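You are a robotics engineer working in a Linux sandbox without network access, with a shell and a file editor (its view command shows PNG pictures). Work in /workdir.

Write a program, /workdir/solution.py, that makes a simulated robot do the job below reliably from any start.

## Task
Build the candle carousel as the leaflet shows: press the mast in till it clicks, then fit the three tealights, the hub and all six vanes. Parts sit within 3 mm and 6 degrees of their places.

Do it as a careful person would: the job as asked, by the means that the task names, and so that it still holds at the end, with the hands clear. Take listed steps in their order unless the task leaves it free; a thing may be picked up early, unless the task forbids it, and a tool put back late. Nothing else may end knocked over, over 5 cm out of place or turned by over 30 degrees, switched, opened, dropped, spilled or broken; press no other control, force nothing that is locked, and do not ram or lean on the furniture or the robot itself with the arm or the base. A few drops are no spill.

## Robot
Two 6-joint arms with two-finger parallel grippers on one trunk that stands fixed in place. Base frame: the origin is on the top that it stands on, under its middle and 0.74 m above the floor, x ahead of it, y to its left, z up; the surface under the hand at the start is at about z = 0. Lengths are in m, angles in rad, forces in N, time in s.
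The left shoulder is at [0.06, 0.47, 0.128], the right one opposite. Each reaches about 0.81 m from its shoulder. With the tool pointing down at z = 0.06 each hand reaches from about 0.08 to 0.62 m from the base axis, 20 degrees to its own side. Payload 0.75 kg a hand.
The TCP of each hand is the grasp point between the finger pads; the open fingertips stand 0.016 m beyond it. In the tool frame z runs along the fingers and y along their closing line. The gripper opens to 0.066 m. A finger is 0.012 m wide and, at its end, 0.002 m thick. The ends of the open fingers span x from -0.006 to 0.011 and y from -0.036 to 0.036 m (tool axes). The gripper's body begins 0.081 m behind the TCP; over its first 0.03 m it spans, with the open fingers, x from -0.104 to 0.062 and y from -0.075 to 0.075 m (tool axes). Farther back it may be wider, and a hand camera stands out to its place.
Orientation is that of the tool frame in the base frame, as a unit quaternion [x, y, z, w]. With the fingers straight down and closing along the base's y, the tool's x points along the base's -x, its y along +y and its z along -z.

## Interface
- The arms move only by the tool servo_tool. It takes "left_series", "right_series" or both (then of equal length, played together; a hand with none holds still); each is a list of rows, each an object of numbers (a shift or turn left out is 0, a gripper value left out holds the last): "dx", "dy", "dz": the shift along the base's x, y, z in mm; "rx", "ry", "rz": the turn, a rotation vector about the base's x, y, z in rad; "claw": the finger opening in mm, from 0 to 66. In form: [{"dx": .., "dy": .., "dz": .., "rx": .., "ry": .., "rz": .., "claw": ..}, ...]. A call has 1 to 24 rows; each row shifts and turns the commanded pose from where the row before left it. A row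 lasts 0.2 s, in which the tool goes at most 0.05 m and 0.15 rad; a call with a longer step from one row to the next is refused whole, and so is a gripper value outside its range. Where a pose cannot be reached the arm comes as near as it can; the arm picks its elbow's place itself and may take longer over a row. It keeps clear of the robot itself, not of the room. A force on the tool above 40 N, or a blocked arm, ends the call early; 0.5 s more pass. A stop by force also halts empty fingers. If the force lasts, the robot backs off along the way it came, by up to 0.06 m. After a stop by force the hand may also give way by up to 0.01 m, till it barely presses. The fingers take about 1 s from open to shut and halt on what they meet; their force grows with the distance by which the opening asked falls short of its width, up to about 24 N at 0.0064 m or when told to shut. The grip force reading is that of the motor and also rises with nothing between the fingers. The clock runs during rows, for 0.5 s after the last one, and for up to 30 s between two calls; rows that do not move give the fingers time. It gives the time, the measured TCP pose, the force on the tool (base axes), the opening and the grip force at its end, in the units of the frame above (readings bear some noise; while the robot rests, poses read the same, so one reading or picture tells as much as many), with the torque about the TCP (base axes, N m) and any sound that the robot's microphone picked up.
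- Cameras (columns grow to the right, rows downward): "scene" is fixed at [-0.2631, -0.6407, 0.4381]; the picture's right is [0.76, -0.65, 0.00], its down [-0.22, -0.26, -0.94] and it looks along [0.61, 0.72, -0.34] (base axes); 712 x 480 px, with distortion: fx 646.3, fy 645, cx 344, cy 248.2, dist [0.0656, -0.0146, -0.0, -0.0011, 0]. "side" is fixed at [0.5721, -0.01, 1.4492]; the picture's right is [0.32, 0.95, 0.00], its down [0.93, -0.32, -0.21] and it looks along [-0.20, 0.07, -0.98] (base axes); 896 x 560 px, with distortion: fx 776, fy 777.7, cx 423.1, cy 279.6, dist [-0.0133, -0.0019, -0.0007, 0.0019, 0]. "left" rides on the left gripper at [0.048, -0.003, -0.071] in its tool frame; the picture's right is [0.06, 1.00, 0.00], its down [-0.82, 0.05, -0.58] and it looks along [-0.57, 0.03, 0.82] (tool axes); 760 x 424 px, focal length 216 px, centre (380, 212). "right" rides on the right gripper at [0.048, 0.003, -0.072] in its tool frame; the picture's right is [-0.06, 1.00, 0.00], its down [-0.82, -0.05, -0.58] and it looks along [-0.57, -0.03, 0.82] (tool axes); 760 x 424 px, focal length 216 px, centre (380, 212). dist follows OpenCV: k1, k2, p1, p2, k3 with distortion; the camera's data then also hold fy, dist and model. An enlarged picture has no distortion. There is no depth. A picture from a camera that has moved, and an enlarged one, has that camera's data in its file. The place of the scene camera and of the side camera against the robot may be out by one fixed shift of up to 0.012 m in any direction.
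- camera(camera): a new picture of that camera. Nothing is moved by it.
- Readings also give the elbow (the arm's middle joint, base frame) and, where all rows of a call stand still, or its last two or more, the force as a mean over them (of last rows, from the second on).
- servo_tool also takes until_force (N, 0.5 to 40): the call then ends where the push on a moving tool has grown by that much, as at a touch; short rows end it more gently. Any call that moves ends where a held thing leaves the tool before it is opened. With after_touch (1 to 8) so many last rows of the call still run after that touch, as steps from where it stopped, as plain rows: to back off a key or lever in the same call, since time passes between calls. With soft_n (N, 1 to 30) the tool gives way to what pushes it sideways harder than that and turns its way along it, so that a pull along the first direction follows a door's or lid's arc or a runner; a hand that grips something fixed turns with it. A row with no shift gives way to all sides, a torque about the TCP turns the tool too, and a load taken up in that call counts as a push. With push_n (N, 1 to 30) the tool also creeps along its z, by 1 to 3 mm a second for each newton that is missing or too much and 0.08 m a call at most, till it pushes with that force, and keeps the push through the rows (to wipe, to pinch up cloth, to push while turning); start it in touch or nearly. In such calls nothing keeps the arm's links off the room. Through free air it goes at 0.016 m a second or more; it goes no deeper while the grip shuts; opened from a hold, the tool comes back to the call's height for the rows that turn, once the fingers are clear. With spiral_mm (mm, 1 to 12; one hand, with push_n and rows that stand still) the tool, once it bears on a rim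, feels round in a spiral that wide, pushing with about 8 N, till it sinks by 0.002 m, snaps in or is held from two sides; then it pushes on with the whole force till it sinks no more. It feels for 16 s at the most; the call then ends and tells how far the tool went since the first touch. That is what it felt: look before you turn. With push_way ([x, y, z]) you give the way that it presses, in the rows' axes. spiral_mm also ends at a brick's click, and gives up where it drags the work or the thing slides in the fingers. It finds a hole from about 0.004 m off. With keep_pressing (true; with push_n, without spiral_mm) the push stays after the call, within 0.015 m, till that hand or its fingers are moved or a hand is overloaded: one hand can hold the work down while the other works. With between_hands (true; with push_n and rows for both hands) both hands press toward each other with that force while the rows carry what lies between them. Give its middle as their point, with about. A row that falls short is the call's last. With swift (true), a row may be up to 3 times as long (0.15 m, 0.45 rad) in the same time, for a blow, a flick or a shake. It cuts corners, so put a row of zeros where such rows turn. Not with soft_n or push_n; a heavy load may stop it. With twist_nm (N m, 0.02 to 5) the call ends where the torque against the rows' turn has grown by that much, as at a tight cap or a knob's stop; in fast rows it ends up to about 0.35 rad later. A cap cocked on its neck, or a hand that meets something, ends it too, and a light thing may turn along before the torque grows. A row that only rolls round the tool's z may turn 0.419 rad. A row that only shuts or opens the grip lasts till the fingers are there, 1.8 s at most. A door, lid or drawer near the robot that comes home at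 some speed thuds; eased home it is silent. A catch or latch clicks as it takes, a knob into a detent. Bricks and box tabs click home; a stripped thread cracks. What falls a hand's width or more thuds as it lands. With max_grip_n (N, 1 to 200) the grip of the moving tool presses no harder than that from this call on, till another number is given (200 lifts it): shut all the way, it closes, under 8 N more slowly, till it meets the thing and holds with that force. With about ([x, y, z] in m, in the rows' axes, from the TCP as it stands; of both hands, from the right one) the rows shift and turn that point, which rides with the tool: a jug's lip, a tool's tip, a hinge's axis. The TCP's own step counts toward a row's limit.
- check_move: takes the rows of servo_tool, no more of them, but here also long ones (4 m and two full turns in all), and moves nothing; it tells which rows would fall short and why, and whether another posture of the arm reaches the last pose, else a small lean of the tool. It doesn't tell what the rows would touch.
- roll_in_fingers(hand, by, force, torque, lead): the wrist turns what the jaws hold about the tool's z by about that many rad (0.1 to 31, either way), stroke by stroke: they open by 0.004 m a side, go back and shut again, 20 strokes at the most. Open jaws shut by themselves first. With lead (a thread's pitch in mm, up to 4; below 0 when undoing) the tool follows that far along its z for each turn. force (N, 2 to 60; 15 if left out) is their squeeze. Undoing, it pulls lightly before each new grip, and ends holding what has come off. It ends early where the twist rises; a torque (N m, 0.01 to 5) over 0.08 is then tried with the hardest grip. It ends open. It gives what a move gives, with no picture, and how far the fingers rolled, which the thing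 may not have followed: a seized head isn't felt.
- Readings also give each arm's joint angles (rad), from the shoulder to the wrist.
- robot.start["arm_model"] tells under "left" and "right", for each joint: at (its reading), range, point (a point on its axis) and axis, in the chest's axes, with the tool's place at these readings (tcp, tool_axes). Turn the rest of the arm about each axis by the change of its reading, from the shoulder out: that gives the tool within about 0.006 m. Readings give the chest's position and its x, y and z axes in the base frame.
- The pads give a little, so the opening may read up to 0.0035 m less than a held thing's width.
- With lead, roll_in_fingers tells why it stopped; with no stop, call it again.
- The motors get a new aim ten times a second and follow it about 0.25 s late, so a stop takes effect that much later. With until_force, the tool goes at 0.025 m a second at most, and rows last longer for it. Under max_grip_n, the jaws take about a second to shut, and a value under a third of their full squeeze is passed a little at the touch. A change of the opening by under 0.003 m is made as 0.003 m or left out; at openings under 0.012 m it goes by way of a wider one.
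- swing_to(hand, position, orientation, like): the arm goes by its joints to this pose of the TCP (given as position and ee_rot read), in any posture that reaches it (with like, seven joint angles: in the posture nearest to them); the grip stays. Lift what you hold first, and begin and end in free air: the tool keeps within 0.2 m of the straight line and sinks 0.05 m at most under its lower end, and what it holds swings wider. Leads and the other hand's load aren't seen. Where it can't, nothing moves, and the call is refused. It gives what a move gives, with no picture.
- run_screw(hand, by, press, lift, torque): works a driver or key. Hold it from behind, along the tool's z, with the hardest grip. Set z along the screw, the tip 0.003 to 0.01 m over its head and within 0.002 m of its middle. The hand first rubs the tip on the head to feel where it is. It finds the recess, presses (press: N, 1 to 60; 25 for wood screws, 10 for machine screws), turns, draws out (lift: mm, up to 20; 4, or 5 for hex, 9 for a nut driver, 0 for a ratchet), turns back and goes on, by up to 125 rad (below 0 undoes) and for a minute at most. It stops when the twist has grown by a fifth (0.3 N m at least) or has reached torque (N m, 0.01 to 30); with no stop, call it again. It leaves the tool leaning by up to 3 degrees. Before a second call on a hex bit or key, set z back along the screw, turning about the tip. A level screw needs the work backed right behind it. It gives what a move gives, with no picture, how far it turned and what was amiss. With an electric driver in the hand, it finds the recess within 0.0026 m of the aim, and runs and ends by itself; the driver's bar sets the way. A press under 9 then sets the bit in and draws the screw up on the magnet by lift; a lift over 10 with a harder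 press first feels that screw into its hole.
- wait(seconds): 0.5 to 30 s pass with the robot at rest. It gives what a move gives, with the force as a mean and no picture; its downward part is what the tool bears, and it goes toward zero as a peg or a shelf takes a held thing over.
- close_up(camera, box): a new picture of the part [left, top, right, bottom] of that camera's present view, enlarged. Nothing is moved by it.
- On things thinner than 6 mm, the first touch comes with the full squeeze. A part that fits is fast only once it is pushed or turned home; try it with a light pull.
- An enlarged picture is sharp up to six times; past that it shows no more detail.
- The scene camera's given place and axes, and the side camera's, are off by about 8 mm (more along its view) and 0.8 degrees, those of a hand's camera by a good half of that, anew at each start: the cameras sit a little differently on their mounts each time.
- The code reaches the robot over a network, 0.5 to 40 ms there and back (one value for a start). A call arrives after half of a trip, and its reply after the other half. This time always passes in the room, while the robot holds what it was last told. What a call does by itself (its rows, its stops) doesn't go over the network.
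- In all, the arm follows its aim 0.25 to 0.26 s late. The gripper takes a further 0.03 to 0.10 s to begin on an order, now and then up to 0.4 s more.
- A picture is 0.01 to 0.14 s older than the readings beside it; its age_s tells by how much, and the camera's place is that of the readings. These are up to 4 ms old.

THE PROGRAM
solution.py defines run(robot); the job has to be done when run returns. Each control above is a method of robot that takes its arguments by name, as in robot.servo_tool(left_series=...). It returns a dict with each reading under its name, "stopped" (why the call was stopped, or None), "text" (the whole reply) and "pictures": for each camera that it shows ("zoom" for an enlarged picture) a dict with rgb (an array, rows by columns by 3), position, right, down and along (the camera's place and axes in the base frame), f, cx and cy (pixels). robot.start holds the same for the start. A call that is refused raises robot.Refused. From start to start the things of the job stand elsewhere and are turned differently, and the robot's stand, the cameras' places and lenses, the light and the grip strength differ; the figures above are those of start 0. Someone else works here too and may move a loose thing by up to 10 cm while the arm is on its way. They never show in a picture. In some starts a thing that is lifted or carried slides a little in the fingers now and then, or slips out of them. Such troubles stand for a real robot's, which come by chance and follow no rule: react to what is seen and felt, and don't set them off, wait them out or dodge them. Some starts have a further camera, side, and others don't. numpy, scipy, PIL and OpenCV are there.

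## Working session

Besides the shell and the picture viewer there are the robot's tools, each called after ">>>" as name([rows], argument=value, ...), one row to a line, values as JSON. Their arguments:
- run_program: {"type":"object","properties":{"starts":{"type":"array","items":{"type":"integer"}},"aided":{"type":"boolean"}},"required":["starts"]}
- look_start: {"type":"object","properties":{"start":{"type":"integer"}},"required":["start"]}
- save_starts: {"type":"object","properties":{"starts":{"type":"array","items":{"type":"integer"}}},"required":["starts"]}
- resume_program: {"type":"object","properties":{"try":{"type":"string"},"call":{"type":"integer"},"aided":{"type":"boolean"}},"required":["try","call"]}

Start 0 reads:
clock: 0.0
left_position: [0.3369, 0.2471, 0.2686]
left_ee_rot: [0.002, 1.0, 0.004, -0.005]
left_contact_force: [0.1, 0.0, 0.1]
left_wrist_torque: [-0.01, -0.02, 0.01]
left_opening: 0.0659
left_finger_force: 0.0
left_joint angles: [0.679, 0.005, 0.0, 1.429, 0.0, 1.721, 0.674]
left_elbow: [0.107, 0.4321, 0.4279]
right_position: [0.3392, -0.0945, 0.2225]
right_ee_rot: [-0.003, 1.0, -0.006, -0.004]
right_contact_force: [-0.7, 0.9, 0.0]
right_wrist_torque: [0.0, 0.02, 0.02]
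right_opening: 0.0659
right_finger_force: 0.1
right_joint angles: [0.932, 0.408, 0.0, 1.019, 0.0, 1.728, 0.927]
right_elbow: [0.164, -0.3301, 0.3801]
chest position: [-0.0001, -0.0, 0.128]
chest axes: [[1.0, 0.0004, 0.0], [-0.0004, 1.0, 0.0], [0.0, 0.0, 1.0]]
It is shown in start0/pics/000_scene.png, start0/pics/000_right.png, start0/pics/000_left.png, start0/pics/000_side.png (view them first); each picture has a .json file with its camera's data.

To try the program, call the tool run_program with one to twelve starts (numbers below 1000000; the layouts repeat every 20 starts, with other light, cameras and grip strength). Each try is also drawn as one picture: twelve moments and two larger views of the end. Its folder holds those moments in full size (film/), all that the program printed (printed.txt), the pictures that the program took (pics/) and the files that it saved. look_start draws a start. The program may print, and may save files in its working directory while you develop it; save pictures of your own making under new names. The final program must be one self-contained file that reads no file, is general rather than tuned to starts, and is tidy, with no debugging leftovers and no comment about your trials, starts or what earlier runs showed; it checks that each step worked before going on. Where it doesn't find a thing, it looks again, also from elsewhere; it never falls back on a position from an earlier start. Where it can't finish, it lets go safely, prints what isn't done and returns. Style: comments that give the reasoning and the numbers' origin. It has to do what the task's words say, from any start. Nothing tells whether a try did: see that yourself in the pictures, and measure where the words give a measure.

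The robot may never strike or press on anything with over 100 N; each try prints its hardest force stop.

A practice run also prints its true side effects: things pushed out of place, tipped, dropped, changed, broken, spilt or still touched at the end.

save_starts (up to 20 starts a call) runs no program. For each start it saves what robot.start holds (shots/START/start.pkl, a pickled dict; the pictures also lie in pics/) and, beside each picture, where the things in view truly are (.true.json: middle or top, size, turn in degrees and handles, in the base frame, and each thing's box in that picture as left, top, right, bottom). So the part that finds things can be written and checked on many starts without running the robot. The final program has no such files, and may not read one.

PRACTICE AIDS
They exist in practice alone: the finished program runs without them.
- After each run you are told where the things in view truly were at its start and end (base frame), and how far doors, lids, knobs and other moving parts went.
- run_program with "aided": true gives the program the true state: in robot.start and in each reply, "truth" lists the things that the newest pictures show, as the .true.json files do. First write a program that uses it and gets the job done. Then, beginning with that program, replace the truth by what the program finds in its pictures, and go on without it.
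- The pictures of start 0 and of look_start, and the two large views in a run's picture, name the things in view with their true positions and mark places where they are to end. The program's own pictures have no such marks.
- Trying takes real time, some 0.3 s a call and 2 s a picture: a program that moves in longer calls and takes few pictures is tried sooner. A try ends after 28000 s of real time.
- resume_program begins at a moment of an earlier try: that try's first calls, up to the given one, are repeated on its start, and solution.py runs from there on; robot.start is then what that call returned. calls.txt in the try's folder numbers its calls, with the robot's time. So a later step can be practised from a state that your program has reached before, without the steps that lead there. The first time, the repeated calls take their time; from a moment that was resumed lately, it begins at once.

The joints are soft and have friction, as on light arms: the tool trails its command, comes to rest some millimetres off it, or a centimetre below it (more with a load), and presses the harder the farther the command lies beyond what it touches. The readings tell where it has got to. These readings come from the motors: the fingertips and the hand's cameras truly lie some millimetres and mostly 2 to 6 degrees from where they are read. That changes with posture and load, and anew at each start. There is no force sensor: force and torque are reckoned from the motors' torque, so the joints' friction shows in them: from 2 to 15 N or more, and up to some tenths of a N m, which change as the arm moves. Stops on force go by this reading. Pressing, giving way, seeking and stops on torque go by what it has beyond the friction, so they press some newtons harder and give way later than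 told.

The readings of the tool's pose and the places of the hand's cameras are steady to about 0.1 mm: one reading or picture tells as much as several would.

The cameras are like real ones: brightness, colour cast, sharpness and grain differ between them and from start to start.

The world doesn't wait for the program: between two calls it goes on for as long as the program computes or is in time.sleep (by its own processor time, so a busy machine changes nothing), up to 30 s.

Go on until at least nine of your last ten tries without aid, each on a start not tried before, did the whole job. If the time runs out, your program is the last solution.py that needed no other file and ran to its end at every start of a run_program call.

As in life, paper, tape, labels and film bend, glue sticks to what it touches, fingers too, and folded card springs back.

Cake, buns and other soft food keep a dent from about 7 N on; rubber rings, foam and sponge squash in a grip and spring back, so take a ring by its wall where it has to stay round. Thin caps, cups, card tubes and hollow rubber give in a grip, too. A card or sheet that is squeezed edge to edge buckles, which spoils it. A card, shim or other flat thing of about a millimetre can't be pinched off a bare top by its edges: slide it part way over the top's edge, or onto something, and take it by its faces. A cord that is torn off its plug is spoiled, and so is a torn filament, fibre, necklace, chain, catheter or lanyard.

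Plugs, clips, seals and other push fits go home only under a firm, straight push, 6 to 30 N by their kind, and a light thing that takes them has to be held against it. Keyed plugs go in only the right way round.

```bash
cd /workdir; ls -laR . | head -60; nproc; free -g; python3 -c "import numpy, scipy, cv2, PIL; print(numpy.__version__, scipy.__version__, cv2.__version__, PIL.__version__)"
```

```text
.:
total 16
drwxr-xr-x  4 agent agent 4096 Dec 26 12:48 .
drwxr-xr-x 22 root  root  4096 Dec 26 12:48 ..
drwxr-xr-x  2 agent agent 4096 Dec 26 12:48 pics
drwxr-xr-x  3 agent agent 4096 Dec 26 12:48 start0

./pics:
total 8
drwxr-xr-x 2 agent agent 4096 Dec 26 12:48 .
drwxr-xr-x 4 agent agent 4096 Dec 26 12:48 ..

./start0:
total 12
drwxr-xr-x 3 agent agent 4096 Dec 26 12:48 .
drwxr-xr-x 4 agent agent 4096 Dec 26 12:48 ..
drwxr-xr-x 2 agent agent 4096 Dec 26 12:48 pics

./start0/pics:
total 2016
drwxr-xr-x 2 agent agent   4096 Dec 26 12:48 .
drwxr-xr-x 3 agent agent   4096 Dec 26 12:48 ..
-rw-r--r-- 1 agent agent    198 Jan  1  1970 000_left.json
-rw-r--r-- 1 agent agent 450515 Jan  1  1970 000_left.png
-rw-r--r-- 1 agent agent    201 Jan  1  1970 000_right.json
-rw-r--r-- 1 agent agent 427051 Jan  1  1970 000_right.png
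-rw-r--r-- 1 agent agent    275 Jan  1  1970 000_scene.json
-rw-r--r-- 1 agent agent 451123 Jan  1  1970 000_scene.png
-rw-r--r-- 1 agent agent    275 Jan  1  1970 000_side.json
-rw-r--r-- 1 agent agent 704356 Jan  1  1970 000_side.png
2
               total        used        free      shared  buff/cache   available
Mem:               3           0           3           0           0           3
Swap:              0           0           0
2.3.5 1.16.1 4.12.0 12.3.0
```

View /workdir/start0/pics/000_scene.png

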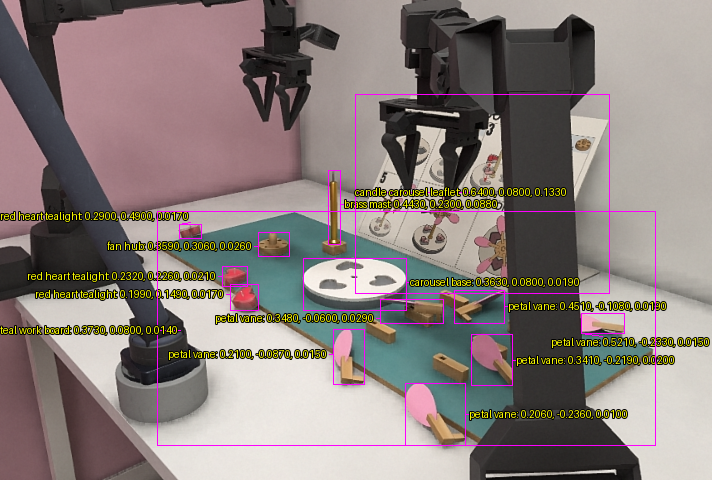

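View /workdir/start0/pics/000_side.png

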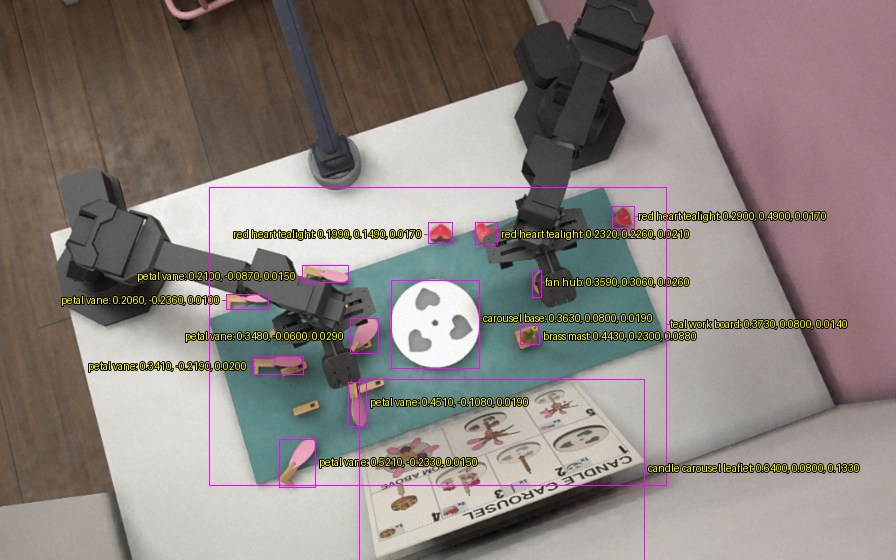

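View /workdir/start0/pics/000_left.png

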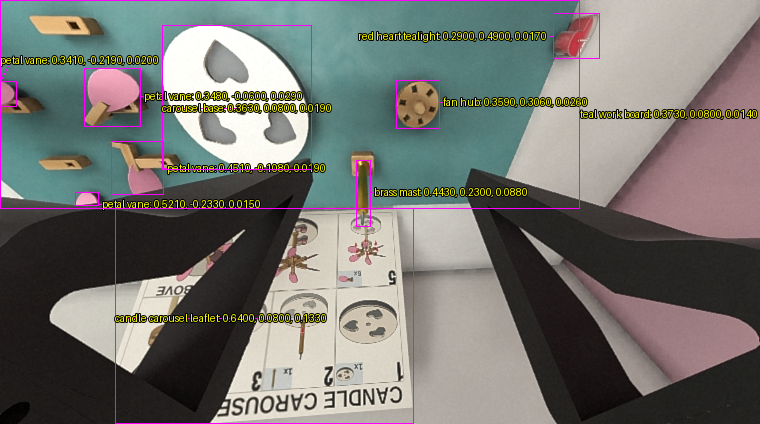

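View /workdir/start0/pics/000_right.png

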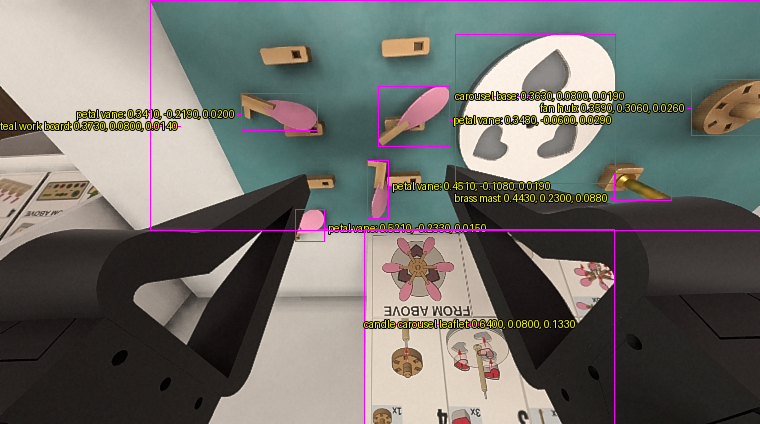

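>>> save_starts(starts=[0,1,2,3,4,5,6,7,8,9,10,11,12,13,14,15,16,17,18,19])

```text
shots/0: start.pkl, pics/000_scene.true.json, pics/000_right.true.json, pics/000_left.true.json, pics/000_side.true.json
shots/1: start.pkl, pics/000_scene.true.json, pics/000_right.true.json, pics/000_left.true.json, pics/000_side.true.json
shots/2: start.pkl, pics/000_scene.true.json, pics/000_right.true.json, pics/000_left.true.json, pics/000_side.true.json
shots/3: start.pkl, pics/000_scene.true.json, pics/000_right.true.json, pics/000_left.true.json, pics/000_side.true.json
shots/4: start.pkl, pics/000_scene.true.json, pics/000_right.true.json, pics/000_left.true.json, pics/000_side.true.json
shots/5: start.pkl, pics/000_scene.true.json, pics/000_right.true.json, pics/000_left.true.json, pics/000_side.true.json
shots/6: start.pkl, pics/000_scene.true.json, pics/000_right.true.json, pics/000_left.true.json, pics/000_side.true.json
shots/7: start.pkl, pics/000_scene.true.json, pics/000_right.true.json, pics/000_left.true.json, pics/000_side.true.json
shots/8: start.pkl, pics/000_scene.true.json, pics/000_right.true.json, pics/000_left.true.json, pics/000_side.true.json
shots/9: start.pkl, pics/000_scene.true.json, pics/000_right.true.json, pics/000_left.true.json, pics/000_side.true.json
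shots/10: start.pkl, pics/000_scene.true.json, pics/000_right.true.json, pics/000_left.true.json, pics/000_side.true.json
shots/11: start.pkl, pics/000_scene.true.json, pics/000_right.true.json, pics/000_left.true.json, pics/000_side.true.json
shots/12: start.pkl, pics/000_scene.true.json, pics/000_right.true.json, pics/000_left.true.json, pics/000_side.true.json
shots/13: start.pkl, pics/000_scene.true.json, pics/000_right.true.json, pics/000_left.true.json, pics/000_side.true.json
shots/14: start.pkl, pics/000_scene.true.json, pics/000_right.true.json, pics/000_left.true.json, pics/000_side.true.json
shots/15: start.pkl, pics/000_scene.true.json, pics/000_right.true.json, pics/000_left.true.json, pics/000_side.true.json
shots/16: start.pkl, pics/000_scene.true.json, pics/000_right.true.json, pics/000_left.true.json, pics/000_side.true.json
shots/17: start.pkl, pics/000_scene.true.json, pics/000_right.true.json, pics/000_left.true.json, pics/000_side.true.json
shots/18: start.pkl, pics/000_scene.true.json, pics/000_right.true.json, pics/000_left.true.json, pics/000_side.true.json
shots/19: start.pkl, pics/000_scene.true.json, pics/000_right.true.json, pics/000_left.true.json, pics/000_side.true.json
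```

```bash
cd /workdir; cat start0/pics/*.json; ls -R shots | head -50
```

```text
{"position": [0.2912, 0.2432, 0.3407], "right": [-0.0556, 0.9984, 0.0105], "down": [0.8229, 0.0398, 0.5667], "along": [0.5654, 0.0401, -0.8239], "f": 216.2, "cx": 380.0, "cy": 212.0, "age_s": 0.071}{"position": [0.2918, -0.0909, 0.2942], "right": [0.0559, 0.9984, -0.0118], "down": [0.8224, -0.0392, 0.5676], "along": [0.5662, -0.0414, -0.8232], "f": 216.2, "cx": 380.0, "cy": 212.0, "age_s": 0.076}{"position": [-0.2631, -0.6407, 0.4381], "right": [0.7625, -0.647, 0.0], "down": [-0.222, -0.2616, -0.9393], "along": [0.6077, 0.7162, -0.3431], "f": 646.3, "cx": 344.0, "cy": 248.2, "fy": 645.0, "dist": [0.0656, -0.0146, -0.0, -0.0011, 0], "model": "radial", "age_s": 0.063}{"position": [0.5721, -0.01, 1.4492], "right": [0.3244, 0.9459, 0.0], "down": [0.9251, -0.3172, -0.2088], "along": [-0.1975, 0.0677, -0.978], "f": 776.0, "cx": 423.1, "cy": 279.6, "fy": 777.7, "dist": [-0.0133, -0.0019, -0.0007, 0.0019, 0], "model": "radial", "age_s": 0.088}shots:
0
1
10
11
12
13
14
15
16
17
18
19
2
3
4
5
6
7
8
9

shots/0:
pics
start.pkl

shots/0/pics:
000_left.json
000_left.png
000_left.true.json
000_right.json
000_right.png
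000_right.true.json
000_scene.json
000_scene.png
000_scene.true.json
000_side.json
000_side.png
000_side.true.json

shots/1:
pics
start.pkl

shots/1/pics:
000_left.json
000_left.png
000_left.true.json
000_right.json
000_right.png
```

```bash
cd /workdir; cat shots/0/pics/000_side.true.json; echo; python3 -c "
import pickle
d=pickle.load(open('shots/0/start.pkl','rb'))
for k,v in d.items():
    if k=='pictures':
        for c,p in v.items(): print(c,{a:(b if a!='rgb' else b.shape) for a,b in p.items()})
    else: print(k,repr(v))
"; for i in $(seq 0 19); do echo $i $(ls shots/$i/pics/*.png); done
```

```text
{"time_s": 0.0, "things": [{"name": "red heart tealight", "centre": [0.29, 0.49, 0.017], "size": [0.043, 0.036, 0.024], "yaw": 129.0, "tilt": 25, "foot_top_z": [-0.005, 0.04], "box": [612, 206, 634, 228]}, {"name": "red heart tealight", "centre": [0.232, 0.226, 0.021], "size": [0.043, 0.036, 0.024], "yaw": 48.0, "tilt": 0, "foot_top_z": [0.009, 0.033], "box": [475, 222, 497, 244]}, {"name": "red heart tealight", "centre": [0.199, 0.149, 0.017], "size": [0.043, 0.036, 0.024], "yaw": -110.0, "tilt": 19, "foot_top_z": [-0.002, 0.036], "box": [428, 222, 452, 243]}, {"name": "fan hub", "centre": [0.359, 0.306, 0.026], "size": [0.056, 0.056, 0.034], "yaw": -102.0, "tilt": 0, "foot_top_z": [0.009, 0.043], "box": [532, 270, 541, 297]}, {"name": "petal vane", "centre": [0.206, -0.236, 0.01], "size": [0.091, 0.03, 0.035], "yaw": 68.0, "tilt": 80, "foot_top_z": [-0.013, 0.033], "box": [226, 294, 268, 309]}, {"name": "petal vane", "centre": [0.348, -0.06, 0.029], "size": [0.091, 0.03, 0.035], "yaw": 125.0, "tilt": 0, "foot_top_z": [0.012, 0.047], "box": [350, 318, 378, 353]}, {"name": "petal vane", "centre": [0.451, -0.108, 0.019], "size": [0.091, 0.03, 0.035], "yaw": -10.0, "tilt":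 80, "foot_top_z": [-0.004, 0.042], "box": [348, 382, 366, 426]}, {"name": "petal vane", "centre": [0.21, -0.087, 0.015], "size": [0.091, 0.03, 0.035], "yaw": 51.0, "tilt": 80, "foot_top_z": [-0.013, 0.043], "box": [302, 265, 348, 282]}, {"name": "petal vane", "centre": [0.341, -0.219, 0.02], "size": [0.091, 0.03, 0.035], "yaw": 69.0, "tilt": 84, "foot_top_z": [-0.003, 0.043], "box": [253, 356, 303, 374]}, {"name": "petal vane", "centre": [0.521, -0.233, 0.015], "size": [0.091, 0.03, 0.035], "yaw": 122.0, "tilt": 61, "foot_top_z": [-0.007, 0.036], "box": [279, 439, 315, 487]}, {"name": "brass mast", "centre": [0.443, 0.23, 0.088], "size": [0.022, 0.022, 0.15], "yaw": -90.0, "tilt": 0, "foot_top_z": [0.013, 0.163], "box": [520, 325, 539, 344]}, {"name": "carousel base", "centre": [0.363, 0.08, 0.019], "size": [0.164, 0.164, 0.02], "yaw": -90.0, "tilt": 0, "foot_top_z": [0.009, 0.029], "box": [391, 280, 479, 368]}, {"name": "teal work board", "centre": [0.373, 0.08, 0.014], "size": [0.8, 0.32, 0.027], "yaw": -90.0, "tilt": 0, "foot_top_z": [0.0, 0.027], "box": [209, 187, 666, 485]}, {"name": "candle carousel leaflet", "centre": [0.64, 0.08, 0.133], "size": [0.42, 0.193, 0.265], "yaw": -90.0, "tilt": 0, "foot_top_z": [0.0, 0.265], "box": [359, 379, 644, 560]}]}
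stopped None
text 'clock: 0.0\nleft_position: [0.3369, 0.2471, 0.2686]\nleft_ee_rot: [0.002, 1.0, 0.004, -0.005]\nleft_contact_force: [0.1, 0.0, 0.1]\nleft_wrist_torque: [-0.01, -0.02, 0.01]\nleft_opening: 0.0659\nleft_finger_force: 0.0\nleft_joint angles: [0.679, 0.005, 0.0, 1.429, 0.0, 1.721, 0.674]\nleft_elbow: [0.107, 0.4321, 0.4279]\nright_position: [0.3392, -0.0945, 0.2225]\nright_ee_rot: [-0.003, 1.0, -0.006, -0.004]\nright_contact_force: [-0.7, 0.9, 0.0]\nright_wrist_torque: [0.0, 0.02, 0.02]\nright_opening: 0.0659\nright_finger_force: 0.1\nright_joint angles: [0.932, 0.408, 0.0, 1.019, 0.0, 1.728, 0.927]\nright_elbow: [0.164, -0.3301, 0.3801]\nchest position: [-0.0001, -0.0, 0.128]\nchest axes: [[1.0, 0.0004, 0.0], [-0.0004, 1.0, 0.0], [0.0, 0.0, 1.0]]'
clock 0.0
left_position [0.3369, 0.2471, 0.2686]
left_ee_rot [0.002, 1.0, 0.004, -0.005]
left_contact_force [0.1, 0.0, 0.1]
left_wrist_torque [-0.01, -0.02, 0.01]
left_opening 0.0659
left_finger_force 0.0
left_joint angles [0.679, 0.005, 0.0, 1.429, 0.0, 1.721, 0.674]
left_elbow [0.107, 0.4321, 0.4279]
right_position [0.3392, -0.0945, 0.2225]
right_ee_rot [-0.003, 1.0, -0.006, -0.004]
right_contact_force [-0.7, 0.9, 0.0]
right_wrist_torque [0.0, 0.02, 0.02]
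right_opening 0.0659
right_finger_force 0.1
right_joint angles [0.932, 0.408, 0.0, 1.019, 0.0, 1.728, 0.927]
right_elbow [0.164, -0.3301, 0.3801]
chest position [-0.0001, -0.0, 0.128]
chest axes [[1.0, 0.0004, 0.0], [-0.0004, 1.0, 0.0], [0.0, 0.0, 1.0]]
scene {'position': array([-0.2631, -0.6407,  0.4381]), 'right': array([ 0.7625, -0.647 ,  0.    ]), 'down': array([-0.222 , -0.2616, -0.9393]), 'along': array([ 0.6077,  0.7162, -0.3431]), 'f': 646.3, 'cx': 344.0, 'cy': 248.2, 'fy': 645.0, 'dist': array([ 0.0656, -0.0146, -0.    , -0.0011,  0.    ]), 'model': 'radial', 'age_s': 0.063, 'rgb': (480, 712, 3)}
right {'position': array([ 0.2918, -0.0909,  0.2942]), 'right': array([ 0.0559,  0.9984, -0.0118]), 'down': array([ 0.8224, -0.0392,  0.5676]), 'along': array([ 0.5662, -0.0414, -0.8232]), 'f': 216.2, 'cx': 380.0, 'cy': 212.0, 'age_s': 0.076, 'rgb': (424, 760, 3)}
left {'position': array([0.2912, 0.2432, 0.3407]), 'right': array([-0.0556,  0.9984,  0.0105]), 'down': array([0.8229, 0.0398, 0.5667]), 'along': array([ 0.5654,  0.0401, -0.8239]), 'f': 216.2, 'cx': 380.0, 'cy': 212.0, 'age_s': 0.071, 'rgb': (424, 760, 3)}
side {'position': array([ 0.5721, -0.01  ,  1.4492]), 'right': array([0.3244, 0.9459, 0.    ]), 'down': array([ 0.9251, -0.3172, -0.2088]), 'along': array([-0.1975,  0.0677, -0.978 ]), 'f': 776.0, 'cx': 423.1, 'cy': 279.6, 'fy': 777.7, 'dist': array([-0.0133, -0.0019, -0.0007,  0.0019,  0.    ]), 'model': 'radial', 'age_s': 0.088, 'rgb': (560, 896, 3)}
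arm_model {'left': {'at': [0.67823, 0.00559, 0.0, 1.42995, -0.00052, 1.72002, 0.6737], 'range': [[-3.05433, 3.05433], [-1.81514, 1.22173], [0.0, 0.0], [0.03491, 3.10669], [-3.05433, 3.05433], [-1.8326, 2.19911], [-3.05433, 3.05433]], 'point': [[0.06, 0.47, -0.048], [0.06, 0.47, 0.0], [0.06, 0.47, 0.0], [0.1077, 0.4316, 0.2997], [0.262, 0.3073, 0.3267], [0.3391, 0.2451, 0.3402], [0.338, 0.2461, 0.2355]], 'axis': [[0.0, 0.0, -1.0], [0.6274, 0.7787, 0.0], [0.0, 0.0, 0.0], [0.6274, 0.7787, 0.0], [-0.7716, 0.6216, -0.135], [0.6273, 0.7788, 0.0005], [0.0105, -0.0091, 0.9999]], 'slides': [False, False, False, False, False, False, False], 'tcp': [0.3371, 0.2469, 0.1405], 'tool_axes': [[-0.9999, 0.0035, 0.0098], [0.0036, 1.0, 0.0091], [-0.0097, 0.0091, -0.9999]]}, 'right': {'at': [0.93148, 0.40858, 0.0, 1.01997, 0.00017, 1.72788, 0.92625], 'range': [[-3.05433, 3.05433], [-1.81514, 1.22173], [0.0, 0.0], [0.03491, 3.10669], [-3.05433, 3.05433], [-1.8326, 2.19911], [-3.05433, 3.05433]], 'point': [[0.06, -0.47, -0.048], [0.06, -0.47, 0.0], [0.06, -0.47, 0.0], [0.1637, -0.3305, 0.2517], [0.2819, -0.1716, 0.28], [0.3409, -0.0922, 0.2942], [0.34, -0.0934, 0.1894]], 'axis': [[0.0, 0.0, 1.0], [-0.8025, 0.5967, 0.0], [0.0, 0.0, 0.0], [-0.8025, 0.5967, 0.0], [0.5906, 0.7944, 0.1417], [-0.8025, 0.5966, 0.0002], [-0.0091, -0.0118, -0.9999]], 'slides': [False, False, False, False, False, False, False], 'tcp': [0.3392, -0.0945, 0.0945], 'tool_axes': [[-1.0, -0.0045, 0.0083], [-0.0046, 0.9999, -0.0118], [-0.0083, -0.0118, -0.9999]]}}
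0 shots/0/pics/000_left.png shots/0/pics/000_right.png shots/0/pics/000_scene.png shots/0/pics/000_side.png
1 shots/1/pics/000_left.png shots/1/pics/000_right.png shots/1/pics/000_scene.png shots/1/pics/000_side.png
2 shots/2/pics/000_left.png shots/2/pics/000_right.png shots/2/pics/000_scene.png shots/2/pics/000_side.png
3 shots/3/pics/000_left.png shots/3/pics/000_right.png shots/3/pics/000_scene.png shots/3/pics/000_side.png
4 shots/4/pics/000_left.png shots/4/pics/000_right.png shots/4/pics/000_scene.png shots/4/pics/000_side.png
5 shots/5/pics/000_left.png shots/5/pics/000_right.png shots/5/pics/000_scene.png shots/5/pics/000_side.png
6 shots/6/pics/000_left.png shots/6/pics/000_right.png shots/6/pics/000_scene.png shots/6/pics/000_side.png
7 shots/7/pics/000_left.png shots/7/pics/000_right.png shots/7/pics/000_scene.png shots/7/pics/000_side.png
8 shots/8/pics/000_left.png shots/8/pics/000_right.png shots/8/pics/000_scene.png shots/8/pics/000_side.png
9 shots/9/pics/000_left.png shots/9/pics/000_right.png shots/9/pics/000_scene.png shots/9/pics/000_side.png
10 shots/10/pics/000_left.png shots/10/pics/000_right.png shots/10/pics/000_scene.png shots/10/pics/000_side.png
11 shots/11/pics/000_left.png shots/11/pics/000_right.png shots/11/pics/000_scene.png shots/11/pics/000_side.png
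12 shots/12/pics/000_left.png shots/12/pics/000_right.png shots/12/pics/000_scene.png shots/12/pics/000_side.png
13 shots/13/pics/000_left.png shots/13/pics/000_right.png shots/13/pics/000_scene.png shots/13/pics/000_side.png
14 shots/14/pics/000_left.png shots/14/pics/000_right.png shots/14/pics/000_scene.png shots/14/pics/000_side.png
15 shots/15/pics/000_left.png shots/15/pics/000_right.png shots/15/pics/000_scene.png shots/15/pics/000_side.png
16 shots/16/pics/000_left.png shots/16/pics/000_right.png shots/16/pics/000_scene.png shots/16/pics/000_side.png
17 shots/17/pics/000_left.png shots/17/pics/000_right.png shots/17/pics/000_scene.png shots/17/pics/000_side.png
18 shots/18/pics/000_left.png shots/18/pics/000_right.png shots/18/pics/000_scene.png shots/18/pics/000_side.png
19 shots/19/pics/000_left.png shots/19/pics/000_right.png shots/19/pics/000_scene.png shots/19/pics/000_side.png
```

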